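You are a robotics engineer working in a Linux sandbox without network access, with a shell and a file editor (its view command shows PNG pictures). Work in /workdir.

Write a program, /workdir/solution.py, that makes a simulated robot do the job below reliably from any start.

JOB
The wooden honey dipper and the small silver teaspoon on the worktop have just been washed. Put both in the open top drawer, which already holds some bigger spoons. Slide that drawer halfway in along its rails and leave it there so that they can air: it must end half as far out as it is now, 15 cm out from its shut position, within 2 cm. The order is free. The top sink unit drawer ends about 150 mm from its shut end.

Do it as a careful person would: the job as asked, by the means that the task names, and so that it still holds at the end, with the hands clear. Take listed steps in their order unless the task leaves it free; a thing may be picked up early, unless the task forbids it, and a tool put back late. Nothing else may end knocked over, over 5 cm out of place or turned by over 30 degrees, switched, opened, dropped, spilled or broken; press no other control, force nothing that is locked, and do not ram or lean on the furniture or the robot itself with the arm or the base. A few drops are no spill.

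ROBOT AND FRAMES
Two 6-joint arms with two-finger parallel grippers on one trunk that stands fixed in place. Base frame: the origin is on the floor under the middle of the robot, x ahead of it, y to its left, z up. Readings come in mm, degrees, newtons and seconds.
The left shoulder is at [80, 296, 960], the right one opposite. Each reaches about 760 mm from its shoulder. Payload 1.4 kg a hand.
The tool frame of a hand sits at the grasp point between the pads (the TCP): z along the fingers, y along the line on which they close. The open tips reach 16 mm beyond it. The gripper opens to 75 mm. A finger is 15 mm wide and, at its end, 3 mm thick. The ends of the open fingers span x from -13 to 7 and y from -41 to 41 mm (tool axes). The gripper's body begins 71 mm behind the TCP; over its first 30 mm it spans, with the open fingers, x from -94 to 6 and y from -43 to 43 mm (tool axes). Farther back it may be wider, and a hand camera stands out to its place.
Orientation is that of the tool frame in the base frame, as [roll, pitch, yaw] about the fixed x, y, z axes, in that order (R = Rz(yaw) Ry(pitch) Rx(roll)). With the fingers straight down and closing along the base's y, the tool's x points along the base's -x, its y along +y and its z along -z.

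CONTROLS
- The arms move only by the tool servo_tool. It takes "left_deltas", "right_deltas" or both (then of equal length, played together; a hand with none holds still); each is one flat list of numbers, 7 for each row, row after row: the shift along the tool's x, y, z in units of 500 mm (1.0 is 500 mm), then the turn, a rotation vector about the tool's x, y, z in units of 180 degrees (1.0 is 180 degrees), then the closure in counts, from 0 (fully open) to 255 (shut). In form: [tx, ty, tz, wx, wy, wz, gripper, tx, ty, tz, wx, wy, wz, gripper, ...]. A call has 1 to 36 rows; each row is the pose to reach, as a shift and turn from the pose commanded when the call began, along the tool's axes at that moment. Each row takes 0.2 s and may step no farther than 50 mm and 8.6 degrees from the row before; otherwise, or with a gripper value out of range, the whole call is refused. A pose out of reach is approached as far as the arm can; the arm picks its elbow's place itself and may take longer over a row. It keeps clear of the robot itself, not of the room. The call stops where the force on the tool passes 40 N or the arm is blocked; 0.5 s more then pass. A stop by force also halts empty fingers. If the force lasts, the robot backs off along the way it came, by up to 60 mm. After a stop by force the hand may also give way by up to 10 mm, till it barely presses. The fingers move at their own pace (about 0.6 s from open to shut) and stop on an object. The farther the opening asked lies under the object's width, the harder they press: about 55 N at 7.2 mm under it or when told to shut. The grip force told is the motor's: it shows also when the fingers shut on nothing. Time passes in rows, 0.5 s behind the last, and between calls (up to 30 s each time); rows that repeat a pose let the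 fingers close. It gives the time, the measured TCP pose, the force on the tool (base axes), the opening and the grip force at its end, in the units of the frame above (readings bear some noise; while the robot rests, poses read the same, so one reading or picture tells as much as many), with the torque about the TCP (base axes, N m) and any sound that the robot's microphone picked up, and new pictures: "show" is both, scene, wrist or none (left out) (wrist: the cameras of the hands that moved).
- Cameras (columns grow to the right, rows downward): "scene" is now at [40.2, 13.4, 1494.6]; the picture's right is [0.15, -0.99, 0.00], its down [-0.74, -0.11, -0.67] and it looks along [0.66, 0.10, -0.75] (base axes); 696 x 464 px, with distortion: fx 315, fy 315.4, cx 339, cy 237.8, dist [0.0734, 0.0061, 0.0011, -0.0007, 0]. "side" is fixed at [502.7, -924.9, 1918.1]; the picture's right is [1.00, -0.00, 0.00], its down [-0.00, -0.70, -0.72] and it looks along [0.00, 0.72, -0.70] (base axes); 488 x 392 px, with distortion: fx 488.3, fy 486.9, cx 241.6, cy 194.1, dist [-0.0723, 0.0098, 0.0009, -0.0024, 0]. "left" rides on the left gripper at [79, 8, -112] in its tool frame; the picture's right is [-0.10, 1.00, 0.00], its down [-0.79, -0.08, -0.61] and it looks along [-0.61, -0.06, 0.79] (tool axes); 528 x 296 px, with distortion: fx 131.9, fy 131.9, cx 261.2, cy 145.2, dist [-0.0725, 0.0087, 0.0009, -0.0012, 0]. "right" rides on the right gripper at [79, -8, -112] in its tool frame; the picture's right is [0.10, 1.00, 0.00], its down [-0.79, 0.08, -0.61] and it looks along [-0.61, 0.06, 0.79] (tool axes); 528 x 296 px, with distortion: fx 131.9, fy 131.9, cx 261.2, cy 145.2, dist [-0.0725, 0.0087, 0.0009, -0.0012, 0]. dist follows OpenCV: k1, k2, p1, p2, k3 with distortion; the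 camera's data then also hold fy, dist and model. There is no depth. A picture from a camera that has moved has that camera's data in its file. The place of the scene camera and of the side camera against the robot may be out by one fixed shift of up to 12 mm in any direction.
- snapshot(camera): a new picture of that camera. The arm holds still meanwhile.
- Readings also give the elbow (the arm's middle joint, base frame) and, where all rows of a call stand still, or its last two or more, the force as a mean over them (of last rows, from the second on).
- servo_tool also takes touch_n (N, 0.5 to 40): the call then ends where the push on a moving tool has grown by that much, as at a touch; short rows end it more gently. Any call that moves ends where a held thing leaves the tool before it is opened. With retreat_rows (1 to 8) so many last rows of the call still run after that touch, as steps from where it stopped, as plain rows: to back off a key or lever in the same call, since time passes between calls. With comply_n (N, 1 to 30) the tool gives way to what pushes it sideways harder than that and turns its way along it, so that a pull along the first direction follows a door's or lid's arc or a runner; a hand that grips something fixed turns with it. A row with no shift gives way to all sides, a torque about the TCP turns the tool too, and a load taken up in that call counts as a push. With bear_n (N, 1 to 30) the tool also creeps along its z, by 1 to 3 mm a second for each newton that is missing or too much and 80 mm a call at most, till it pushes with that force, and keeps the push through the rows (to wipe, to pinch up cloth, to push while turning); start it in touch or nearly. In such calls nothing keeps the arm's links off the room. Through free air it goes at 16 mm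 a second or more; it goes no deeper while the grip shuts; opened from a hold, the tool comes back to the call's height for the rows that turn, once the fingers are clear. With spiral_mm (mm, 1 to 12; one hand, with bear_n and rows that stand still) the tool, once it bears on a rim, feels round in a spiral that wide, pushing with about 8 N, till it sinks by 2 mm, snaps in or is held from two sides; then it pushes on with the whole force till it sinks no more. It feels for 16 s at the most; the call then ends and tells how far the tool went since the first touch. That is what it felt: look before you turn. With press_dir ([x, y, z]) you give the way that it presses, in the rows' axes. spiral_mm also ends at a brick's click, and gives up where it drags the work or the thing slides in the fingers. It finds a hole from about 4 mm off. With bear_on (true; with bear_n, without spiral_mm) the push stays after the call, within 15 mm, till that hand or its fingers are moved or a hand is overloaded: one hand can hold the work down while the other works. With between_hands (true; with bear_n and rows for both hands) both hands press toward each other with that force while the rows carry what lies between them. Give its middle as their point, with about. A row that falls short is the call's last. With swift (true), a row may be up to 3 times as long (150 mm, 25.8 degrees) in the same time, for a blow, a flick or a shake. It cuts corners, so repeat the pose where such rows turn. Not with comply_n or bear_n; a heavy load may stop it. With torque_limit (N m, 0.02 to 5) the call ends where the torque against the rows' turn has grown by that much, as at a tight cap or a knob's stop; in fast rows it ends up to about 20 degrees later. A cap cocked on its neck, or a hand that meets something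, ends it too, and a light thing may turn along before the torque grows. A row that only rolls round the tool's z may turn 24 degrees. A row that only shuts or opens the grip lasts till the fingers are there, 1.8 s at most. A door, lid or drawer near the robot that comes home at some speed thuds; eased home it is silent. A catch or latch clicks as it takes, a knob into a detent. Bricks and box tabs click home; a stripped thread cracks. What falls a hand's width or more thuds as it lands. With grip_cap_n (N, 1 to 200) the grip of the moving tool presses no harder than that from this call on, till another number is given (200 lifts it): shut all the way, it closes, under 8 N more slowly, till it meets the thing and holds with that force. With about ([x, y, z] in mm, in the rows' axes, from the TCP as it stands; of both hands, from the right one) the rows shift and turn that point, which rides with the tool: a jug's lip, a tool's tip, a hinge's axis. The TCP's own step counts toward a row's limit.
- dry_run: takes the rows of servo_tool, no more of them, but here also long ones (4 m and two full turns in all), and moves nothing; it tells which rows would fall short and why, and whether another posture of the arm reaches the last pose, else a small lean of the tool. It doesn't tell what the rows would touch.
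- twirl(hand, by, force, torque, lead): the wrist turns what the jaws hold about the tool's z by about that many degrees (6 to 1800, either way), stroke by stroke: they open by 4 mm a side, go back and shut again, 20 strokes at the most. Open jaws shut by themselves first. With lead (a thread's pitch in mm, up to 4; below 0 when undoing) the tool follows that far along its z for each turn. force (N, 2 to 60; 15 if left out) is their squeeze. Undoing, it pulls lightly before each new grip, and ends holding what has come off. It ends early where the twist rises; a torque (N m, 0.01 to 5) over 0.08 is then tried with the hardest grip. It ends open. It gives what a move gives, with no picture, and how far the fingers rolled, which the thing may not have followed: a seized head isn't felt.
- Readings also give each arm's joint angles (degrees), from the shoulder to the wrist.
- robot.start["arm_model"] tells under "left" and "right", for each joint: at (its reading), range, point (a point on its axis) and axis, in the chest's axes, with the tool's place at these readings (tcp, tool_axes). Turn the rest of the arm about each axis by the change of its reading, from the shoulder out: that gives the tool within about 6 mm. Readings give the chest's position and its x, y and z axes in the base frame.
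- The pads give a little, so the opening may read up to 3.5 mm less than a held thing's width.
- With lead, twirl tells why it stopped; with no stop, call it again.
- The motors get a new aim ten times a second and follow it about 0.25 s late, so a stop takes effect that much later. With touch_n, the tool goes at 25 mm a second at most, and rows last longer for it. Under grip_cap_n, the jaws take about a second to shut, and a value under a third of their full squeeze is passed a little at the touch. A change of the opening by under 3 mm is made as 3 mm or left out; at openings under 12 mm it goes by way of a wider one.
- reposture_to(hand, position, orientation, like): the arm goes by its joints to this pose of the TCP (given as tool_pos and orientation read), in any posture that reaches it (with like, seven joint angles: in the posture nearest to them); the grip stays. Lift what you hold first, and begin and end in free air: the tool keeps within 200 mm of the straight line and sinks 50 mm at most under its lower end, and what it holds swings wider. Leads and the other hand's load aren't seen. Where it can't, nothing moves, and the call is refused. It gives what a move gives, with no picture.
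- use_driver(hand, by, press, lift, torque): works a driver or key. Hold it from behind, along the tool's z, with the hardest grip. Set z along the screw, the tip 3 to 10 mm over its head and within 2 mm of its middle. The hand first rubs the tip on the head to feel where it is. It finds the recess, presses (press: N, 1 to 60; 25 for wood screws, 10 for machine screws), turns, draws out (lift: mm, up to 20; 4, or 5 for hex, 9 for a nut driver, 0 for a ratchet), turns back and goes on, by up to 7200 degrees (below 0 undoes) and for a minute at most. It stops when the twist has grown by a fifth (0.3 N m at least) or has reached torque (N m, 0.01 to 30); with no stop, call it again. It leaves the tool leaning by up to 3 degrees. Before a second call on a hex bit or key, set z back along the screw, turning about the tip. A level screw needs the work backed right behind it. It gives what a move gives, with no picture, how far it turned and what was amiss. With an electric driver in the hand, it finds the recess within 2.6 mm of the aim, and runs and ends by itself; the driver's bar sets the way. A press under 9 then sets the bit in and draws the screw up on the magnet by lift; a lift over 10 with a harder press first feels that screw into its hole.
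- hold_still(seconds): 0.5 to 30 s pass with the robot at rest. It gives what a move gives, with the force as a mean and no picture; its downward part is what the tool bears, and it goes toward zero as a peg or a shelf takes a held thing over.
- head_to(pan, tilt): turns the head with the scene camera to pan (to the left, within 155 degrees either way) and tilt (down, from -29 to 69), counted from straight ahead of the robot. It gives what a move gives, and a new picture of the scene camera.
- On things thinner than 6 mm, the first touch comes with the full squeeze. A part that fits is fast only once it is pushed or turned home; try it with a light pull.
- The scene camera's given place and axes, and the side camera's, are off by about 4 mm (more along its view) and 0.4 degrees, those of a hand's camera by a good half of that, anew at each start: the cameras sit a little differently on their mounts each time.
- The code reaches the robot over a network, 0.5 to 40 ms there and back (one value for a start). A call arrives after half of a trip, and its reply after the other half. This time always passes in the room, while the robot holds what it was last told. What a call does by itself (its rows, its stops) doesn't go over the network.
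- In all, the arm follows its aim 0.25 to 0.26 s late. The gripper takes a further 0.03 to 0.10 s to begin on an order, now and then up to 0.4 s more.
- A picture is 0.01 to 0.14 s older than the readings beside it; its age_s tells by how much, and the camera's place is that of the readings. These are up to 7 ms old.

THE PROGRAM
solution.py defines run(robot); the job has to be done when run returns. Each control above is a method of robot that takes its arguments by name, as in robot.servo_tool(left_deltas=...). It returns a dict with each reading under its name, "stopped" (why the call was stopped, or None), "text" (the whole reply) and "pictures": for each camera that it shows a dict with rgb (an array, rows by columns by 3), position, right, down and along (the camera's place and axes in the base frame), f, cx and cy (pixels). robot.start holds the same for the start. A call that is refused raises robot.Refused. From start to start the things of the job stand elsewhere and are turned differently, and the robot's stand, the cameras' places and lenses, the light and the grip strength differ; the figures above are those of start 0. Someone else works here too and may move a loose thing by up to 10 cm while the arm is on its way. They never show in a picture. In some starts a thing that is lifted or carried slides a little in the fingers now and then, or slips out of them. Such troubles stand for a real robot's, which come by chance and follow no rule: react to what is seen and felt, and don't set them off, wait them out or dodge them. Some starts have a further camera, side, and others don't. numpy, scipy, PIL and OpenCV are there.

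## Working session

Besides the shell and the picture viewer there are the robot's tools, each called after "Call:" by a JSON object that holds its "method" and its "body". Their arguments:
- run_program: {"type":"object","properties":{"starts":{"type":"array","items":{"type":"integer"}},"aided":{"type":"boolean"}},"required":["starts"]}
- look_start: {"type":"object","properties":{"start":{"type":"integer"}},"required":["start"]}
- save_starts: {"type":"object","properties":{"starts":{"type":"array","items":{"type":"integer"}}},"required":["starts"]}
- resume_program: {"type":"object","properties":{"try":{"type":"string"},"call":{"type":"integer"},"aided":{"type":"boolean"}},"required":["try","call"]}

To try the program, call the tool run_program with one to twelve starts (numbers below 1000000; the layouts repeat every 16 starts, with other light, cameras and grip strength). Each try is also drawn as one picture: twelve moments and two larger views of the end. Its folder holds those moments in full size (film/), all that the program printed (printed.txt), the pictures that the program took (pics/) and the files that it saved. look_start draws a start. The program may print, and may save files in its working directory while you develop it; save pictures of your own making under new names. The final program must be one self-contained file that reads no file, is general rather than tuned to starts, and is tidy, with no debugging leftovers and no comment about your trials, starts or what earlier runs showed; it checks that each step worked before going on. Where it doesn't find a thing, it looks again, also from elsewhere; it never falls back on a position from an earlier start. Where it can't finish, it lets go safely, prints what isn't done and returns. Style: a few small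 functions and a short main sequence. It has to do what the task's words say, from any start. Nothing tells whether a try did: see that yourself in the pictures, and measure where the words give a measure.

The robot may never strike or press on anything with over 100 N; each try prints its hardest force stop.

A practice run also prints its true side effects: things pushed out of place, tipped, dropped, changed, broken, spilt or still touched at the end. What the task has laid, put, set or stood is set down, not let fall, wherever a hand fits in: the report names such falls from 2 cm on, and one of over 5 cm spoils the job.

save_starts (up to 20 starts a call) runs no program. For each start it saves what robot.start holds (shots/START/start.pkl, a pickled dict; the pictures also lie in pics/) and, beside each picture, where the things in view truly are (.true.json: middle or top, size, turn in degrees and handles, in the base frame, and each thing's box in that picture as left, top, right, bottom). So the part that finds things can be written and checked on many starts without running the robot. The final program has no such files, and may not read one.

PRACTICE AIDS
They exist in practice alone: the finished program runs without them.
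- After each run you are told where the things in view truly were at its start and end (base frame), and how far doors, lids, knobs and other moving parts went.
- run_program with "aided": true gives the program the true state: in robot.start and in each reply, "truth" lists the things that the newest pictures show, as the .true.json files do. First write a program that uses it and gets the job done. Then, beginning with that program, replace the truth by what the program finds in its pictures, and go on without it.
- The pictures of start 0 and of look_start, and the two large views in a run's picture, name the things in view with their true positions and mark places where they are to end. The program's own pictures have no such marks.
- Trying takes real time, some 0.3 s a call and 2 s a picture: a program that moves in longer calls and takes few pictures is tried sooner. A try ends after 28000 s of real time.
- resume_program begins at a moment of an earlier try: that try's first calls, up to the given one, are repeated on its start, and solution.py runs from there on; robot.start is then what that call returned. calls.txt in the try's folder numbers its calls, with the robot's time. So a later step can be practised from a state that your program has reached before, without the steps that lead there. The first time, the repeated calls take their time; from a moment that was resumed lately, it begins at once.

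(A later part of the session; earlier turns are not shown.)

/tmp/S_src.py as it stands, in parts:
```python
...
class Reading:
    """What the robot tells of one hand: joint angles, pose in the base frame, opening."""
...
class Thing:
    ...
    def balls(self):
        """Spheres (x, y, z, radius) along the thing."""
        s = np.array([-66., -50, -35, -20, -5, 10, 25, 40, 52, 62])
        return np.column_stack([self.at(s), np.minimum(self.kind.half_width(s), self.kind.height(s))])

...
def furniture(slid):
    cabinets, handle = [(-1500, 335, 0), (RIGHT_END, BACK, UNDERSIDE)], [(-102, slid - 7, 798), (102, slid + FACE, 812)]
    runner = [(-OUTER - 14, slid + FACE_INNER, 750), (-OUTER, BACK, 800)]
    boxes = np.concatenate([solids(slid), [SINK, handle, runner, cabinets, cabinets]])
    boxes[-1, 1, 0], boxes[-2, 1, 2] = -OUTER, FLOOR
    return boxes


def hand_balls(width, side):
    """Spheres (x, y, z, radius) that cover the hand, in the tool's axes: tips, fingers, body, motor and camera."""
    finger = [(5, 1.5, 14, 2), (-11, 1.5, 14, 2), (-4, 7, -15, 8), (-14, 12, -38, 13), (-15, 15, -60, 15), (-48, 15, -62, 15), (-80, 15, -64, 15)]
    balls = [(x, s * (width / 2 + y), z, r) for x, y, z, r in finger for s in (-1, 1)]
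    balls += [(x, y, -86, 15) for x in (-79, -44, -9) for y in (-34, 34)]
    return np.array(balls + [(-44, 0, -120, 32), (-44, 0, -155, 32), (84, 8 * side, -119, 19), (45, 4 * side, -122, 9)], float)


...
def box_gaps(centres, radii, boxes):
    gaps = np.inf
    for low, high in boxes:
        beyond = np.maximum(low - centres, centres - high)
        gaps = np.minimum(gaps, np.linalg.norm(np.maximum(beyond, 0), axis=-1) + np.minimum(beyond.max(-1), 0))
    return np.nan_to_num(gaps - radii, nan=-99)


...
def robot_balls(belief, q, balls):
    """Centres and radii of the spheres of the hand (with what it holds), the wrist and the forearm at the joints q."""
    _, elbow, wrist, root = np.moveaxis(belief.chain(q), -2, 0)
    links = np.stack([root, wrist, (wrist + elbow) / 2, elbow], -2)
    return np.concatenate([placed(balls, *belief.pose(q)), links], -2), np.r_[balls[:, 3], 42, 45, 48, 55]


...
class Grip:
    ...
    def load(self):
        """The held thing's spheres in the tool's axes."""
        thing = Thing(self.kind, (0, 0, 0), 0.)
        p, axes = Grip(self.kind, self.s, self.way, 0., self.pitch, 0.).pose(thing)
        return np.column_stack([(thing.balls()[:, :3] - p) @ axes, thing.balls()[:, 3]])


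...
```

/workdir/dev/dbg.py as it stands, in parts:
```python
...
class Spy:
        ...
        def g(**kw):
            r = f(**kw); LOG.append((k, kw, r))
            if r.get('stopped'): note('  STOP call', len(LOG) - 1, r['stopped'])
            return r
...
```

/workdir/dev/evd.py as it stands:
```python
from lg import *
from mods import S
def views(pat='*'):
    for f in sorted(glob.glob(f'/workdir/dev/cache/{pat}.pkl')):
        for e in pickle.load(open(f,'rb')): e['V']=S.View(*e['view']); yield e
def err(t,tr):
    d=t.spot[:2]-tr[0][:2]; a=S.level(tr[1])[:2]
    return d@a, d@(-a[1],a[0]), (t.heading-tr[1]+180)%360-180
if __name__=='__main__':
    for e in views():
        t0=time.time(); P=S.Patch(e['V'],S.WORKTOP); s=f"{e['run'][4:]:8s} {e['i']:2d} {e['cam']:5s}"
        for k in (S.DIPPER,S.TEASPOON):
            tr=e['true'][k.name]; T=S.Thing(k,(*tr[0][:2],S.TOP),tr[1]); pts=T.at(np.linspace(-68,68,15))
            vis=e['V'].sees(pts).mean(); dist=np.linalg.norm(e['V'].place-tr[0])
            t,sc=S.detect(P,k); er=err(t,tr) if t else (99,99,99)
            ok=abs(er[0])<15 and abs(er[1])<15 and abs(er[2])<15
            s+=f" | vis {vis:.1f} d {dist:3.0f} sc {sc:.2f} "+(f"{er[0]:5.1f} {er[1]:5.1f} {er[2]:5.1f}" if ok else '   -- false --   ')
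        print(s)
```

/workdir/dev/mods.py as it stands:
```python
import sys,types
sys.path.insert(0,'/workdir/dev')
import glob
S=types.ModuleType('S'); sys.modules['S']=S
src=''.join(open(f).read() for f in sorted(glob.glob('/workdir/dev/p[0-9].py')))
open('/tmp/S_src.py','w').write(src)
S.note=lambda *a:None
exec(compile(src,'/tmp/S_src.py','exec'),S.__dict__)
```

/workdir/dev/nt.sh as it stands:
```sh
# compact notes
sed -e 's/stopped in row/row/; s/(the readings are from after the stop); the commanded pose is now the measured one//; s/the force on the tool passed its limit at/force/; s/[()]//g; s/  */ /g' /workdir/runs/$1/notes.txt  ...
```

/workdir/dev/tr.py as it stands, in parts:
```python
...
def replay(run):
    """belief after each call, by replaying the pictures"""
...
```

```bash
cd /workdir && cd dev && python3 tr.py 008_start7 36 56 | cut -c1-260; cat lg.py vis.py cache.py
```

```text
36 t=72.8 rows=3 q [ 29.8  75.2  45.2   8.6  68.1 -64.4] p [-72.3 230.6 790.6] F [-2.3  2.   0.1] T [0.0, -0.08, 0.03] w 22.8 tips 3.1 body 24.6 
37 t=73.7 rows=2 q [ 29.8  76.3  43.7   8.5  68.1 -64.4] p [-69.2 231.4 789. ] F [-7.2  3.8  1.9] T [0.04, -0.02, 0.01] w 22.8 tips 1.5 body 24.8 
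38 t=75.2 rows=4 q [ 29.8  76.4  42.6   8.9  68.2 -64.5] p [-66.3 232.6 794.7] F [-4.5  3.4  3. ] T [-0.04, -0.11, 0.01] w 38.8 tips 2.2 body 22.0 
39 t=77.3 rows=8 q [ 29.1  63.9  58.4   8.   66.9 -64.8] p [-97.4 228.4 827.8] F [ 8.1 -6.  -4.2] T [-0.24, -0.14, 0.04] w 38.8 tips 35.5 body -2.3 
40 t=79.0 rows=4 q [ 29.1  63.9  58.4   8.1  66.9 -64.7] p [-97.7 228.3 827.4] F [ 6.6 -4.2 -4.7] T [-0.28, -0.13, -0.03] w 74.9 tips 24.5 body -2.0 
42 t=81.4 rows=36 q [ 28.8  59.8  59.   16.4  63.3 -55.3] p [-120.4  209.9  841.3] F [-17.6   4.9  -0.6] T [-0.33, -0.31, 0.57] w 74.9 tips 44.5 body 0.7 stopped in row 7 (left hand): the arm was blocked (hand on something outside); the commanded pose is now t
43 t=82.7 rows=4 q [ 28.9  60.9  57.5  16.7  63.9 -55.4] p [-117.1  211.5  838.5] F [-5.9  0.2 -0.2] T [-0.19, 0.0, 0.29] w 74.9 tips 41.5 body 2.7 
44 t=84.8 rows=34 q [ 28.2  58.1  60.1  18.3  59.6 -53.3] p [-129.2  202.5  849. ] F [-7.1  3.3 -1.4] T [-0.56, -0.2, 0.03] w 74.9 tips 54.7 body -1.8 stopped in row 6 (left hand): the force on the tool passed its limit at 40 N (the readings are from after the
45 t=86.1 rows=4 q [ 28.4  58.1  60.3  18.2  60.4 -53.6] p [-129.2  202.6  847.4] F [ 1.3 -1.1 -1.8] T [-0.34, 0.13, 0.02] w 74.9 tips 52.7 body -1.8 
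46 t=88.0 rows=32 q [ 27.8  57.2  61.1  18.5  57.7 -52.2] p [-133.6  199.8  852.5] F [-4.3  0.7 -0.4] T [-0.48, -0.07, 0.02] w 74.9 tips 59.4 body -2.1 stopped in row 5 (left hand): the force on the tool passed its limit at 40 N (the readings are from after th
47 t=89.3 rows=4 q [ 28.   57.2  61.3  18.4  58.3 -52.4] p [-133.6  199.3  851. ] F [ 1.  -0.8 -0.3] T [-0.39, 0.12, -0.05] w 74.9 tips 57.6 body -1.8 
48 t=91.4 rows=32 q [ 27.2  56.2  62.   19.6  55.6 -51.2] p [-140.6  198.   855.9] F [-3.4  0.9 -1.5] T [-0.71, 0.03, -0.07] w 74.9 tips 64.4 body -2.9 stopped in row 6 (left hand): the force on the tool passed its limit at 40 N (the readings are from after th
49 t=92.7 rows=4 q [ 27.4  56.2  62.6  18.9  56.9 -51.5] p [-140.5  199.6  852.6] F [ 3.9 -3.  -0.5] T [-0.14, 0.11, 0.09] w 74.9 tips 60.4 body -1.6 
50 t=94.8 rows=33 q [ 26.6  55.3  62.9  20.8  53.1 -50.6] p [-148.1  195.   858.8] F [-6.   1.7 -2.5] T [-0.72, -0.02, -0.03] w 74.9 tips 68.9 body -2.8 stopped in row 6 (left hand): the force on the tool passed its limit at 40 N (the readings are from after t
51 t=96.1 rows=4 q [ 26.7  55.3  63.1  20.6  53.8 -50.8] p [-148.   196.   857.3] F [ 2.  -1.5 -0.5] T [-0.37, 0.11, -0.03] w 74.9 tips 67.0 body -2.6 
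52 t=98.2 rows=32 q [ 26.2  54.8  63.4  21.   51.8 -49.9] p [-151.2  194.6  861.5] F [-4.1  0.8 -2. ] T [-0.74, 0.0, -0.15] w 74.9 tips 72.4 body -3.2 stopped in row 6 (left hand): the force on the tool passed its limit at 40 N (the readings are from after the
53 t=99.5 rows=4 q [ 26.4  54.8  63.6  21.   52.5 -50.2] p [-151.4  194.3  859.5] F [ 0.7 -0.8 -1.6] T [-0.49, 0.1, -0.07] w 74.9 tips 70.1 body -2.8 
54 t=105.4 rows=25 q [-19.4  24.5  54.5  76.7  91.4   0.8] p [-569.6  454.1 1067.6] F [2.2 1.3 2.4] T [-0.01, -0.02, -0.08] w 74.9 tips 135.4 body 197.7 
56 t=109.8 rows=9 q [  4.9  22.9  76.   48.1  79.  -22.5] p [-376.7  365.  1000.8] F [ 0.4 -0.4  1.5] T [0.02, 0.09, 0.03] w 74.9 tips 72.6 body 118.6 
from util import *
def log(run): return pickle.load(open(f'/workdir/runs/{run}/log.pkl','rb'))
def pics(L):
    for i,(m,kw,r) in enumerate(L):
        for k,p in (r.get('pictures') or {}).items(): yield i,k,p,r
from evd import *
import cv2
def rect(V,area,lift=7,cell=2.):
    (u0,v0,z),(u1,v1)=area
    u,v=np.meshgrid(np.arange(u0,u1,cell),np.arange(v0,v1,cell)); P=np.dstack([u,v,np.full_like(u,z+lift)])
    im=S.sample(np.asarray(V.picture['rgb']),V.project(P)); im[~V.sees(P)]//=3
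    return im
def mark(im,P,t,col):
    c=P.cells(t.at(np.array([-70.,48,70])))
    cv2.circle(im,tuple(np.rint(c[1]).astype(int).tolist()),14,col,1); cv2.circle(im,tuple(np.rint(c[0]).astype(int).tolist()),4,col,1)
from lg import *
from mods import S
import os
def things_true(tr,O,K,prev):
    out=dict(prev)
    for t in tr or []:
        if t['name'] in('honey dipper','teaspoon'):
            p=K.T@(np.array(t['centre'])-O); out[t['name']]=(p,t['yaw'])
    return out
def build(run):
    L=log(run); st=L[0][2]; O,K=kframe(st['truth']); hd=np.degrees(np.arctan2(K[1,0],K[0,0]))
    pic=st['pictures']['scene']; bs=[S.Belief(g) for g in S.guess_unit(pic)]; b=max(bs,key=lambda b:b.learn(pic)[1].sum())
    T=things_true(st['truth'],O,K,{}); out=[]; last=st
    for i,(m,kw,r) in enumerate(L):
        if 'left_joint angles' in r: last=r
        if i==0: continue
        for k,p in (r.get('pictures') or {}).items():
            if k not in('scene','left'): continue
            T=things_true(r.get('truth'),O,K,T)
            hand=S.Reading(last,'left') if k=='left' else None
            v,mt=b.learn(p,hand)
            out.append(dict(run=run,i=i,cam=k,view=(v.picture,v.blind,v.place,v.axes,v.slid),true={n:(a,y-hd) for n,(a,y) in T.items()},x=b.x.copy(),hand=None if hand is None else hand.__dict__,match=mt.mean()))
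    return out
if __name__=='__main__':
    os.makedirs('/workdir/dev/cache',exist_ok=True)
    for run in sys.argv[1:]:
        run=os.path.basename(run); pickle.dump(build(run),open(f'/workdir/dev/cache/{run}.pkl','wb'))
```

View /workdir/start0/pics/000_scene.png

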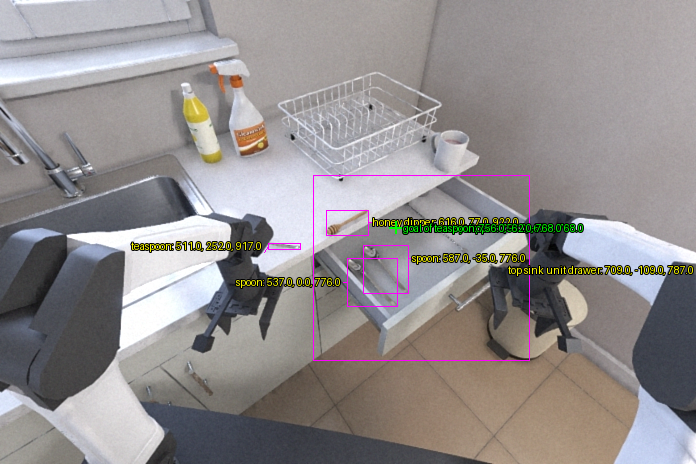

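```bash
cd /workdir/dev && cat tpl.py evd.py; ls ../runs; ls ../runs/008_start7 ../runs/008_start7/film; nproc; free -g
```

```text
from vis import *
def setup(run):
    E=list(views(run)); b=S.Belief(np.zeros(3)); b.x=E[-1]['x'].copy()
    F=S.Floor([S.Patch(e['V'],S.DRAWER) for e in E if e['i']<=9])
    T={k:S.Thing(k,(*E[0]['true'][k.name][0][:2],S.TOP),E[0]['true'][k.name][1]) for k in (S.DIPPER,S.TEASPOON)}
    return E,b,F,T
RUNS=sorted({f.split('/')[-1][:-4] for f in glob.glob('/workdir/dev/cache/00[56]*.pkl')},key=lambda r:int(r[9:]))
def plan(b,F,T,verbose=True):
    j=S.Job.__new__(S.Job); j.belief,j.floor,j.things=b,F,dict(T); out=[]
    for k in (S.DIPPER,S.TEASPOON):
        t0=time.time()
        try: g,pl=j.choose_grip(T[k])
        except S.Trouble as e: out.append(f'{k.name[:5]} NONE'); j.things[k]=None; continue
        kk,c,p,ax=S.layings(b,g,pl,F); i=c.argmin(); t=S.Thing(k,(*pl[kk[i],:2],S.FLOOR),pl[kk[i],2]); F.add(t); j.things[k]=t
        G=[cc for cc,gg in S.grips(b,T[k],(),F) if vars(gg)==vars(g)]
        out.append(f"{k.name[:5]} g={G[0] if G else -1:.1f} s {g.s:.0f} w {g.way} sk {g.skew:.0f} p {g.pitch:.0f} r {g.roll:.0f} q4 {b.joints(*g.pose(T[k]))[2]:.0f}| {c[i]-pl[kk[i],3]:.1f}+{pl[kk[i],3]:.1f} {t.spot[:2]} {t.heading:.0f} r {np.degrees(np.arcsin(ax[i][2,1])):.0f} q4 {b.joints(p[i],ax[i])[2]:.0f} {time.time()-t0:.0f}s")
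    return out
if __name__=='__main__':
  for run in RUNS:
    E,b,F,T=setup(run); print(run[9:],'  ||  '.join(plan(b,F,T)))
from lg import *
from mods import S
def views(pat='*'):
    for f in sorted(glob.glob(f'/workdir/dev/cache/{pat}.pkl')):
        for e in pickle.load(open(f,'rb')): e['V']=S.View(*e['view']); yield e
def err(t,tr):
    d=t.spot[:2]-tr[0][:2]; a=S.level(tr[1])[:2]
    return d@a, d@(-a[1],a[0]), (t.heading-tr[1]+180)%360-180
if __name__=='__main__':
    for e in views():
        t0=time.time(); P=S.Patch(e['V'],S.WORKTOP); s=f"{e['run'][4:]:8s} {e['i']:2d} {e['cam']:5s}"
        for k in (S.DIPPER,S.TEASPOON):
            tr=e['true'][k.name]; T=S.Thing(k,(*tr[0][:2],S.TOP),tr[1]); pts=T.at(np.linspace(-68,68,15))
            vis=e['V'].sees(pts).mean(); dist=np.linalg.norm(e['V'].place-tr[0])
            t,sc=S.detect(P,k); er=err(t,tr) if t else (99,99,99)
            ok=abs(er[0])<15 and abs(er[1])<15 and abs(er[2])<15
            s+=f" | vis {vis:.1f} d {dist:3.0f} sc {sc:.2f} "+(f"{er[0]:5.1f} {er[1]:5.1f} {er[2]:5.1f}" if ok else '   -- false --   ')
        print(s)
002_start1
003_start0
004_start1
004_start13
004_start4
004_start8
005_start0
005_start11
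005_start3
005_start8
006_start1
006_start10
006_start12
006_start13
006_start14
006_start15
006_start2
006_start4
006_start5
006_start6
006_start7
006_start9
007_start0
007_start3
007_start8
008_start0
008_start1
008_start2
008_start6
008_start7
008_start9
../runs/008_start7:
calls.txt
film
film.png
log.pkl
notes.txt
pics
printed.txt
solution.py

../runs/008_start7/film:
00_0s.png
01_16s.png
02_37s.png
03_47s.png
04_64s.png
05_81s.png
06_105s.png
07_121s.png
08_137s.png
09_153s.png
10_179s.png
11_190s.png
2
               total        used        free      shared  buff/cache   available
Mem:               3           0           3           0           0           3
Swap:              0           0           0
```

```bash
cd /workdir/dev && time python3 tpl.py
```

```text
0 honey g=3.3 s 10 w -1 sk 0 p 40 r -5 q4 54| 2.8+9.2 [-72. 150.] 120 r 30 q4 46 3s  ||  teasp g=0.9 s -5 w 1 sk 0 p -10 r -5 q4 75| 4.4+8.4 [-168.  170.] 270 r 15 q4 47 1s
1 honey g=6.3 s 10 w -1 sk 10 p 40 r 10 q4 55| 2.8+9.9 [-72. 150.] 120 r 30 q4 42 3s  ||  teasp g=2.0 s -5 w -1 sk 0 p 35 r 0 q4 52| 16.6+1.9 [-36. 170.] 120 r 45 q4 41 0s
2 honey g=7.2 s 10 w -1 sk 10 p 45 r 10 q4 51| 4.9+9.9 [-72. 150.] 120 r 30 q4 39 2s  ||  teasp g=2.0 s -5 w 1 sk 0 p 35 r 0 q4 56| 15.9+1.9 [-36. 170.] 300 r 45 q4 42 0s
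3 honey g=2.6 s 10 w 1 sk 0 p 40 r 0 q4 88| 0.7+1.8 [  0. 190.] 45 r -15 q4 45 4s  ||  teasp g=0.2 s -5 w 1 sk 0 p 10 r 0 q4 86| 1.0+0.1 [-84. 190.] 75 r -15 q4 54 1s
4 honey g=8.6 s -5 w 1 sk 10 p -15 r -15 q4 52| 0.3+3.8 [-72. 190.] 255 r 7 q4 42 4s  ||  teasp g=2.1 s -5 w -1 sk -10 p -15 r 5 q4 73| 1.6+0.1 [-12. 190.] 75 r 22 q4 41 2s
5 honey g=1.4 s 10 w -1 sk 0 p 30 r 0 q4 62| 6.3+10.3 [-36. 190.] 120 r 45 q4 43 3s  ||  teasp g=3.6 s -5 w -1 sk 0 p 45 r 0 q4 57| 4.6+1.9 [-72. 150.] 120 r 30 q4 41 0s
6 honey g=4.3 s 10 w 1 sk -10 p 40 r -5 q4 52| 5.9+13.7 [-72. 150.] 300 r 38 q4 49 3s  ||  teasp g=4.3 s -5 w 1 sk -10 p -15 r 10 q4 58| 7.4+9.0 [-168.  170.] 270 r 15 q4 38 0s
7 honey g=28.5 s 52 w -1 sk -20 p 45 r -15 q4 46| 5.4+8.0 [-24. 190.] 135 r 38 q4 42 2s  ||  teasp g=2.0 s -5 w 1 sk 0 p 35 r 0 q4 81| 4.9+0.6 [-60. 150.] 315 r 30 q4 40 1s
8 honey g=0.0 s 10 w -1 sk 0 p 5 r 0 q4 110| 0.0+1.0 [-60. 190.] 240 r -0 q4 105 3s  ||  teasp g=0.7 s -5 w -1 sk 0 p 0 r 5 q4 93| 0.0+0.0 [ 48. 170.] 270 r -0 q4 65 1s
9 honey g=18.8 s 10 w -1 sk -10 p 45 r -20 q4 49| 6.1+8.5 [-84. 150.] 105 r 38 q4 48 3s  ||  teasp g=0.9 s -5 w -1 sk 0 p 10 r 5 q4 65| 5.1+8.1 [-168.  170.] 90 r 15 q4 40 0s
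10 honey g=4.7 s 10 w -1 sk -10 p 45 r 0 q4 64| 1.8+3.8 [-36. 210.] 210 r 0 q4 47 2s  ||  teasp g=2.0 s -5 w 1 sk 0 p 35 r 0 q4 79| 0.2+1.5 [-36. 130.] 15 r -7 q4 52 1s
11 honey g=0.0 s 10 w 1 sk 0 p 5 r 0 q4 101| 0.1+0.2 [-24. 170.] 75 r -0 q4 91 2s  ||  teasp g=0.0 s -5 w 1 sk 0 p 5 r 0 q4 94| 0.1+0.0 [ 48. 190.] 90 r 0 q4 64 1s
12 honey g=1.0 s 10 w -1 sk 0 p 25 r 0 q4 64| 0.7+4.6 [-48. 150.] 210 r -15 q4 41 4s  ||  teasp g=2.6 s -5 w -1 sk 0 p 40 r 0 q4 53| 0.0+1.0 [-36. 210.] 210 r 0 q4 42 0s
13 honey g=1.4 s 10 w -1 sk 0 p 30 r 0 q4 113| 0.0+0.7 [180. 210.] 225 r 0 q4 44 2s  ||  teasp g=0.0 s -5 w 1 sk 0 p 0 r 0 q4 102| 0.1+0.1 [ 36. 170.] 75 r 0 q4 74 1s
14 honey g=1.0 s 10 w 1 sk 0 p 25 r 0 q4 67| 0.9+3.9 [-72. 190.] 60 r -15 q4 57 4s  ||  teasp g=1.5 s -5 w -1 sk 0 p 30 r 0 q4 53| 1.6+0.6 [-12. 170.] 225 r -22 q4 46 1s
15 honey g=4.0 s 10 w -1 sk 10 p -10 r -10 q4 64| 0.9+9.4 [-84. 170.] 90 r 15 q4 53 5s  ||  teasp g=7.6 s -5 w -1 sk -10 p -15 r 15 q4 55| 2.6+0.1 [-24. 190.] 75 r 22 q4 48 1s
real	1m2.862s
user	1m5.021s
sys	0m0.647s
```

```bash
cd /workdir/dev && cat > /tmp/w.py <<'E'
from tr import *
np.set_printoptions(precision=1,suppress=True,linewidth=200)
for i,m,kw,r,b in replay('008_start7'):
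    if i in (38,39,42,46,52):
        h=S.Reading(r,'left'); balls=S.hand_balls(h.width,1); c,rad=S.robot_balls(b,h.q,balls); g=S.box_gaps(c,rad,S.furniture(0))
        k=np.argsort(g)[:3]; print(i,[(int(j),balls[j] if j<len(balls) else None,c[j],round(g[j],1)) for j in k])
    if i>52: break
for run in ['006_start%d'%k for k in (1,2,4,5,6,7,9,10,12,13,14,15)]+['005_start%d'%k for k in (0,3,8,11)]:
    e=pickle.load(open(f'cache/{run}.pkl','rb'))[0]; print(run, {k:(v[0],round(v[1])) for k,v in e['true'].items()})
E
PYTHONPATH=. python3 /tmp/w.py
```

```text
Traceback (most recent call last):
  File "/tmp/w.py", line 1, in <module>
    from tr import *
  File "/workdir/dev/tr.py", line 1, in <module>
    from lg import *
  File "/workdir/dev/lg.py", line 1, in <module>
    from util import *
  File "/workdir/dev/util.py", line 3, in <module>
    from cam import kframe,mont
  File "/workdir/dev/cam.py", line 1, in <module>
    import numpy as np, cv2, pickle
ModuleNotFoundError: No module named 'cv2'
```

```bash
cd /workdir/dev && PYTHONPATH=.:$PYTHONPATH python3 /tmp/w.py
```

```text
38 [(0, array([  5. , -20.9,  14. ,   2. ]), array([-67.3, 222.4, 771.2]), np.float64(2.2)), (2, array([-11. , -20.9,  14. ,   2. ]), array([-64.3, 209.4, 780.1]), np.float64(11.1)), (4, array([ -4. , -26.4, -15. ,   8. ]), array([-92.3, 217.5, 788.6]), np.float64(13.6))]
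39 [(23, array([  45.,    4., -122.,    9.]), array([-200.9,  292.1,  874.2]), np.float64(-2.3)), (22, array([  84.,    8., -119.,   19.]), array([-203.9,  324.9,  852.8]), np.float64(8.2)), (19, array([ -9.,  34., -86.,  15.]), array([-144.4,  258.3,  902.1]), np.float64(22.2))]
42 [(22, array([  84.,    8., -119.,   19.]), array([-229.8,  304.5,  860.3]), np.float64(0.7)), (23, array([  45.,    4., -122.,    9.]), array([-222.3,  276.6,  886.9]), np.float64(9.9)), (9, array([-15. ,  52.5, -60. ,  15. ]), array([-128.9,  252.9,  909.5]), np.float64(27.6))]
46 [(22, array([  84.,    8., -119.,   19.]), array([-240.8,  298.1,  863.1]), np.float64(-2.1)), (23, array([  45.,    4., -122.,    9.]), array([-233.1,  273.3,  892.6]), np.float64(13.2)), (9, array([-15. ,  52.5, -60. ,  15. ]), array([-139.6,  250.5,  915.5]), np.float64(30.4))]
52 [(22, array([  84.,    8., -119.,   19.]), array([-256.3,  295.7,  864.2]), np.float64(-3.2)), (23, array([  45.,    4., -122.,    9.]), array([-248.1,  274.2,  896.1]), np.float64(12.3)), (9, array([-15. ,  52.5, -60. ,  15. ]), array([-154.3,  252.1,  918.5]), np.float64(29.2))]
006_start1 {'honey dipper': (array([-257.4,  405.9,  922. ]), 160), 'teaspoon': (array([-391.7,  479.4,  917. ]), 184)}
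006_start2 {'honey dipper': (array([-184.6,  362.7,  922. ]), 168), 'teaspoon': (array([-321. ,  448.3,  917. ]), 22)}
006_start4 {'honey dipper': (array([-173.9,  349.3,  922. ]), 124), 'teaspoon': (array([-337.3,  427.8,  917. ]), 130)}
006_start5 {'honey dipper': (array([-301.9,  358.5,  922. ]), -110), 'teaspoon': (array([-325.3,  524.7,  917. ]), -129)}
006_start6 {'honey dipper': (array([-233.3,  349.3,  922. ]), 65), 'teaspoon': (array([-400.9,  457.5,  917. ]), -49)}
006_start7 {'honey dipper': (array([-176.1,  409.4,  922. ]), -97), 'teaspoon': (array([-350.7,  383.3,  917. ]), 13)}
006_start9 {'honey dipper': (array([-225.6,  461.7,  922. ]), -94), 'teaspoon': (array([-396. ,  346.5,  917. ]), 184)}
006_start10 {'honey dipper': (array([-202.9,  439.1,  922. ]), -99), 'teaspoon': (array([-290.6,  393.9,  917. ]), 85)}
006_start12 {'honey dipper': (array([-270.1,  381.8,  922. ]), -102), 'teaspoon': (array([-291.3,  490.7,  917. ]), 188)}
006_start13 {'honey dipper': (array([-129.,  382.,  922.]), -122), 'teaspoon': (array([-410.,  413.,  917.]), 64)}
006_start14 {'honey dipper': (array([-249.6,  374.1,  922. ]), 28), 'teaspoon': (array([-376.9,  507. ,  917. ]), 181)}
006_start15 {'honey dipper': (array([-251.,  367.,  922.]), -52), 'teaspoon': (array([-319.6,  514.8,  917. ]), 133)}
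005_start0 {'honey dipper': (array([-197.3,  310.4,  922. ]), 184), 'teaspoon': (array([-395.3,  359.9,  917. ]), 140)}
005_start3 {'honey dipper': (array([-230.5,  386.1,  922. ]), 25), 'teaspoon': (array([-369.1,  360.6,  917. ]), 73)}
005_start8 {'honey dipper': (array([-285.,  372.,  922.]), -154), 'teaspoon': (array([-385.,  507.,  917.]), 162)}
005_start11 {'honey dipper': (array([-238.,  353.,  922.]), 62), 'teaspoon': (array([-353.,  452.,  917.]), 106)}
```

```bash
cd /workdir/dev && cat lagv.py; python3 lagv.py 008_start2 55 80 | cut -c1-220
```

```text
from lg import *
from mods import S
def cmds(run,name='left'):
    L=log(run); h=S.Reading(L[0][2],name); p,A=h.p,h.axes; side=1 if name=='left' else -1
    for i,(m,kw,r) in enumerate(L):
        if m=='servo_tool' and name+'_deltas' in kw:
            row=np.array(kw[name+'_deltas'])[-7:]; p=p+A@row[:3]*500; A=A@S.turn(row[3:6]*180); h=S.Reading(r,name)
            yield i,S.inverse(p,A,side),p,h,r
            if r['stopped']: p,A=h.p,h.axes
if __name__=='__main__':
    for i,q,p,h,r in cmds(sys.argv[1]):
        extra=[l for l in r['text'].split('\n') if not l.split(':')[0].startswith(('t','left','right','chest','head','stops so'))or l.startswith('the')]
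        if int(sys.argv[2])<=i<=int(sys.argv[3]): print(i,'cmd',q,'err',h.q-q,h.p-p,extra)
55 cmd [-20.  30.  49.  80.  90.   0.] err [-0.1  1.2 -0.6  0.1 -0.4 -0.4] [ 2.9  0.6 -6.2] []
57 cmd [ -0.1  43.2  46.8  55.6  75.5 -16.4] err [-0.2  0.  -1.2  1.1  0.2  0.3] [-1.   2.5  4.2] []
59 cmd [  0.9  42.1  56.9  46.6  75.7 -16. ] err [-0.3  0.9 -0.4  0.5  0.  -0.1] [-0.3  3.5 -7.3] []
60 cmd [  1.   42.   58.1  44.4  75.9 -15.6] err [-0.1  0.6 -0.2  0.3 -0.1 -0.4] [-0.7  1.5 -5.4] []
61 cmd [  0.8  42.8  58.8  43.1  76.  -15.2] err [-0.1 -0.2 -0.8  0.7 -0.1 -0.6] [0.4 1.2 4.8] []
62 cmd [  0.8  42.8  58.8  43.1  76.  -15.2] err [-0.1 -0.2  0.   0.  -0.  -0.4] [0.1 1.5 1. ] []
63 cmd [  0.8  42.8  58.8  43.1  76.  -15.2] err [-0.1 -0.2  0.   0.  -0.  -0.4] [0.1 1.4 1. ] []
64 cmd [  0.6  40.7  51.8  52.1  76.  -15.6] err [-0.1  0.2  1.7 -0.9 -0.1  0. ] [ -2.1   0.8 -10.7] []
65 cmd [  0.6  40.7  51.8  52.1  76.  -15.6] err [-0.   0.1  1.7 -0.9  0.   0. ] [ -2.    0.6 -10.4] []
66 cmd [-20.  30.  49.  80.  90.   0.] err [ 0.3  0.5 -0.1 -0.1  0.  -0.1] [ 2.1 -1.7 -2.7] []
68 cmd [ -0.1  43.5  46.3  55.9  75.3 -16.6] err [-0.5 -0.4 -0.3  0.5  0.1  0. ] [-1.3  4.7  3.9] []
70 cmd [  1.   41.3  57.9  46.5  75.7 -15.9] err [-0.4  0.7  0.   0.1 -0.2 -0.5] [-0.3  3.2 -6.6] []
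71 cmd [  0.8  41.1  59.5  44.   76.1 -15.4] err [-0.2  0.7 -0.6  0.8 -0.3 -0.5] [-0.7  2.  -3.7] []
72 cmd [  0.7  41.7  61.1  41.9  76.1 -15.4] err [-0.1  0.1 -0.4  0.5 -0.2 -0.3] [-0.4  0.7 -0.3] []
73 cmd [  0.7  41.7  61.1  41.9  76.1 -15.4] err [-0.1  0.1  0.4 -0.1 -0.2 -0.3] [-1.2  1.  -4.1] []
74 cmd [  0.5  39.5  55.2  50.5  75.9 -15.8] err [-0.   0.7  1.1 -0.6  0.   0.1] [ -1.4   0.8 -12.4] []
75 cmd [ 34.2  60.4  58.9  16.8  57.6 -66.5] err [-0.3 -0.9  0.3  0.4  0.2 -0.1] [2.1 3.5 6.3] []
76 cmd [ 34.5  63.7  57.4  15.1  57.4 -66.5] err [-0.1 -1.1  1.6 -0.3  0.3 -0. ] [-2.   3.6  2. ] []
77 cmd [ 34.4  66.5  54.5  14.9  57.3 -66.4] err [-0.1 -0.8  0.7  0.2  0.3 -0.1] [0.1 1.9 4.1] []
78 cmd [ 34.4  67.6  54.4  13.9  57.3 -66.4] err [-0.1 -0.8  0.6  0.5  0.3 -0.1] [-0.7  2.3  3.4] []
79 cmd [ 34.4  68.6  53.8  13.3  57.4 -66.4] err [-0.1 -0.8  0.4  0.9  0.3 -0.1] [-1.1  2.3  3.2] ['stopped in row 2 (left hand): the held thing left the tool; the commanded pose is now the measured one']
80 cmd [ 34.3  67.9  54.2  14.2  57.6 -66.5] err [-0.  -0.1  0.  -0.   0.1 -0. ] [-0.1 -0.1 -0.1] []
```

```bash
cd /workdir && for r in 007_start0 007_start3 007_start8 008_start0 008_start1 008_start2 008_start6 008_start7 008_start9; do echo $r; grep -E "lower|width|  *lay" runs/$r/notes.txt | sed -e 's/\[[0-9]*\] *//' | awk '/lower/{gsub(/[\[\]]/,""); printf " %s:%s", $2, $5; next} /width/{printf " w=%s", $2; next} {printf "\n  LAY"}' ; echo; done
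```

```text
007_start0
 -0.1:0.1 w=6.5 0.6:-0.3 w=6.5 w=6.5
  LAY w=6.5 3.7:-0.2 -13.9:1.3 w=2.1 w=2.1
  LAY w=2.1 -6.4:-0.8
007_start3
 0.5:-0.1 w=5.9 w=5.9
  LAY w=5.9 3.4:-0.1 0.:-0.2 w=5.0 w=5.0
  LAY w=5.0 2.6:0.1
007_start8
 -0.8:-0.1 w=6.2 w=6.2
  LAY w=6.2 0.3:0.2 0.1:-0.6 w=2.2 w=2.0
  LAY w=2.0 -1.7:-0.2
008_start0
 30:29.5 15:22.9 7:11.5 2:3.7 -3:4.1 w=6.5 w=6.5
  LAY w=6.5 30:25.8 15:17.3 7:7.4 2:6.2 30:28.8 15:23.5 7:6.8 2:1.4 -3:-1.7 -8:-2.4 w=5.7 30:28.5 15:16.5 7:6.4 2:1.9 -3:-2. -8:-2.6 w=6.1 w=5.9
  LAY w=2.1 30:29. 15:13. 7:4.7 2:1.1 -3:0.7
008_start1
 30:19.3 15:20.6 7:14.2 2:7.6 -3:6.8 w=22.7 w=22.7
  LAY
  LAY w=0.0
008_start2
 30:39.1 15:20.3 7:4.4 2:2.5 -3:1.1 w=6.5 w=6.5
  LAY w=6.5 30:26.3 15:13.5 7:7.3 2:4.5 -3:4.7 30:29.1 15:17.3 7:14.3 w=0.0 30:19.9 15:16.4 7:17.3 w=0.0 30:17.6 15:16.7 7:17.6 w=0.0 30:19.3 15:17.9 7:10.9 w=5.2 w=5.2
  LAY w=5.0 30:25.2 15:16.3 7:7.3
008_start6
 30:31.8 15:24.1 7:10.1 2:1.5 -3:1.3 w=7.0 w=7.0
  LAY w=7.0 30:26.5 15:14.8 7:6.7 2:3.6 -3:3.3 30:32.1 15:19.6 7:14.3 w=0.0 30:32.2 15:15.4 7:9.3 2:2.3 -3:2.4 -8:1.5 w=5.8 w=5.6
  LAY w=5.6 30:33.1 15:13. 7:5.7 2:2.4 -3:1.9
008_start7
 30:23.5 15:22.2 7:14.8 w=0.0 30:28.9 15:18.1 7:8.2 2:3.4 -3:3.8 -8:2.4 w=22.8 w=22.8
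  LAY w=22.8 30:28.7 15:19.5 7:8.2 2:6.6 30:29.4 15:16.9 7:4.9 2:2.2 -3:-0.9 -8:-3.9 w=0.0 30:31.3 15:16.5 7:8.8 2:-1.4 -3:-3.9 -8:-3.8 w=5.9 w=5.9
  LAY w=5.9 30:27.1 15:14.2 7:5.8 2:4.1 -3:1.2
008_start9
 30:32.3 15:19.4 7:12. 2:12. w=6.6 w=6.6
  LAY w=6.6 30:16.8 15:13.8 7:10.4 30:31. 15:25.7 7:6.3 2:5.4 -3:5.4 w=5.6 w=5.2
  LAY w=5.2 30:26.9 15:14.8 7:5.6 2:4.9 -3:1.6
```

```bash
cd /workdir/dev && sh nt.sh 008_start1 | head -40; python3 tr.py 008_start1 10 30 | cut -c1-230
```

```text
[5] spot honey dipper 910.0 [1.19, [-256.9, 403.8], 160.0, 0.98, [-259.4, 405. ], 332.0]
[5] spot teaspoon 910.0 [0.84, [-390.7, 476.7], 184.75, 0.84, [-390.4, 477. ], 184.5]
[11] grip honey dipper [-256.9 403.8 910. ] 160.0 18.7 {'s': 10.0, 'way': -1, 'skew': 10.0, 'pitch': 40.0, 'roll': 10.0}
[13] spot honey dipper 910.0 [0.44, [-169.6, 406.2], 159.25, 0.09, [-325. , 294.4], 174.75]
[13] spot honey dipper 767.0 []
[13] MISHAP the honey dipper is no longer where it was seen
[16] spot honey dipper 910.0 [1.14, [-158.6, 403.3], 156.75, 0.94, [-161. , 403.9], 328.0]
[16] grip honey dipper [-158.6 403.3 910. ] 156.75 45.5 {'s': 52.0, 'way': -1, 'skew': 10.0, 'pitch': 45.0, 'roll': 20.0}
[18] spot honey dipper 910.0 [1.08, [-165.6, 404.8], 156.75, 0.51, [-181.1, 411.4], 334.5]
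[18] seen [-165.6 404.8 910. ] 156.75
[19] lower 30 [-4. -6.3 19.3]
[20] lower 15 [-3.3 -3.2 20.6]
[21] lower 7 [-0.7 0.2 14.2]
[22] lower 2 [-0.2 -0.2 7.6]
[23] lower -3 [0.3 1.1 6.8]
[24] width 22.7
[25] width 22.7
[25] lay 12.4 -24.0, 190.0, 135.0 [ 29.6 74.9 48.3 3.2 66.5 -61.8]
[26] MISHAP the left arm was stopped row 6 left hand: the held thing left the tool; the commanded pose is now the measured one
[26] lay 12.4 -24.0, 190.0, 135.0 [ 29.6 74.9 48.3 3.2 66.5 -61.8]
[27] width 0.0
[27] MISHAP the honey dipper is not in the hand
[30] MISHAP the left arm was stopped row 8 left hand: the arm was blocked hand on something outside; the commanded pose is now the measured one
[32] MISHAP the left arm was stopped row 6 left hand: force 40 N 
[34] MISHAP the left arm was stopped row 6 left hand: force 40 N 
[36] MISHAP the left arm was stopped row 6 left hand: force 40 N 
[38] MISHAP the left arm was stopped row 6 left hand: force 40 N 
[40] MISHAP the left arm was stopped row 5 left hand: force 44 N 
[42] MISHAP the left arm was stopped row 6 left hand: force 44 N 
[43] Traceback most recent call last:
10 t=26.4 rows=9 q [32.8 46.9 41.8 56.8 88.  59.8] p [-183.5  151.8  994.1] F [-7.5  4.6 -1.6] T [-0.03, -0.03, 0.01] w 74.9 tips 125.7 body 130.7 
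12 t=33.0 rows=13 q [  6.   45.3  47.9  51.7  66.7 -41.9] p [-285.8  398.3  977.1] F [ 1.7  0.  -1.4] T [0.04, -0.05, 0.04] w 74.9 tips 45.1 body 87.9 
14 t=34.7 rows=4 q [  6.   45.2  47.9  51.7  66.7 -41.9] p [-285.5  399.2  977.8] F [ 1.  -1.1 -0.5] T [0.03, -0.02, 0.04] w 74.9 tips 45.9 body 88.0 
15 t=37.9 rows=13 q [-19.7  31.2  48.5  79.9  89.8  -0.5] p [-566.2  458.2 1047.9] F [6.1 1.3 2.1] T [-0.02, -0.03, -0.03] w 74.9 tips 115.5 body 178.8 
17 t=44.4 rows=14 q [  8.6  51.8  38.5  44.1  68.1 -45.5] p [-228.4  416.7  990.3] F [-10.    1.3  -2.7] T [-0.03, 0.03, 0.09] w 74.9 tips 52.3 body 87.2 
19 t=46.8 rows=5 q [  8.5  52.4  47.4  35.6  67.3 -46.6] p [-224.6  419.3  945.1] F [15.4 -1.6  2. ] T [-0.09, 0.13, -0.02] w 35.8 tips 13.9 body 43.1 
20 t=47.7 rows=2 q [  8.3  52.4  47.5  34.8  67.3 -46.4] p [-224.   422.4  946.4] F [-2.6 -0.4 -0.3] T [0.02, 0.02, 0.02] w 35.8 tips 15.1 body 43.1 
21 t=48.9 rows=3 q [  8.2  52.6  49.1  32.1  67.3 -46.4] p [-221.4  425.7  940.1] F [ 1.2 -0.3  2. ] T [0.03, 0.09, 0.01] w 35.8 tips 8.7 body 35.4 
22 t=50.0 rows=3 q [  8.3  52.9  49.9  31.2  67.5 -46.2] p [-220.8  425.3  933.5] F [0.6 0.  2.5] T [0.03, 0.14, -0.04] w 35.8 tips 2.1 body 29.2 
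23 t=51.1 rows=3 q [  8.2  53.6  48.7  31.9  67.4 -46.1] p [-220.3  426.7  932.6] F [-5.7  1.   3.3] T [-0.01, 0.11, 0.02] w 35.8 tips 1.3 body 28.5 
24 t=54.1 rows=7 q [  8.2  53.8  49.   30.6  67.2 -46.1] p [-217.5  428.1  931.8] F [-4.   0.   2.1] T [-0.03, 0.09, -0.02] w 22.7 tips 2.8 body 26.1 
25 t=56.0 rows=7 q [  8.2  51.6  45.3  37.4  67.2 -46.1] p [-226.2  421.5  963.4] F [ 0.  -0.9 -2.2] T [-0.03, -0.1, -0.04] w 22.7 tips 34.4 body 59.2 
26 t=58.5 rows=26 q [ 17.1  46.2  56.4  13.3  68.5 -52.5] p [-145.   362.5 1015.8] F [-5.7  1.4 -1.7] T [0.03, -0.13, 0.03] w 5.1 tips 92.1 body 88.5 stopped in row 6 (left hand): the held thing left the tool; the commanded pose i
27 t=64.7 rows=25 q [ 29.6  66.6  55.7   4.4  66.3 -61.6] p [-82.  226.5 821.8] F [ 5.6 -2.9 -0.2] T [-0.05, 0.01, 0.04] w 0.0 tips 41.2 body 5.0 
28 t=66.2 rows=4 q [ 29.6  66.6  55.9   5.   66.3 -61.6] p [-84.5 225.8 818.5] F [ 4.6 -2.4 -0.2] T [-0.02, 0.08, 0.0] w 22.1 tips 31.2 body 7.2 
29 t=67.9 rows=4 q [ 29.5  66.6  55.9   5.   66.3 -61.8] p [-84.7 227.  818.6] F [ 0.8 -0.8 -2. ] T [0.0, -0.06, 0.02] w 74.9 tips 15.6 body 6.5 
30 t=70.3 rows=36 q [ 28.8  62.3  55.5  15.1  61.6 -56.9] p [-105.7  213.6  840.7] F [-17.9   7.   -0.8] T [-0.26, -0.37, 0.44] w 74.9 tips 42.4 body -1.7 stopped in row 8 (left hand): the arm was blocked (hand on something outsid
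```

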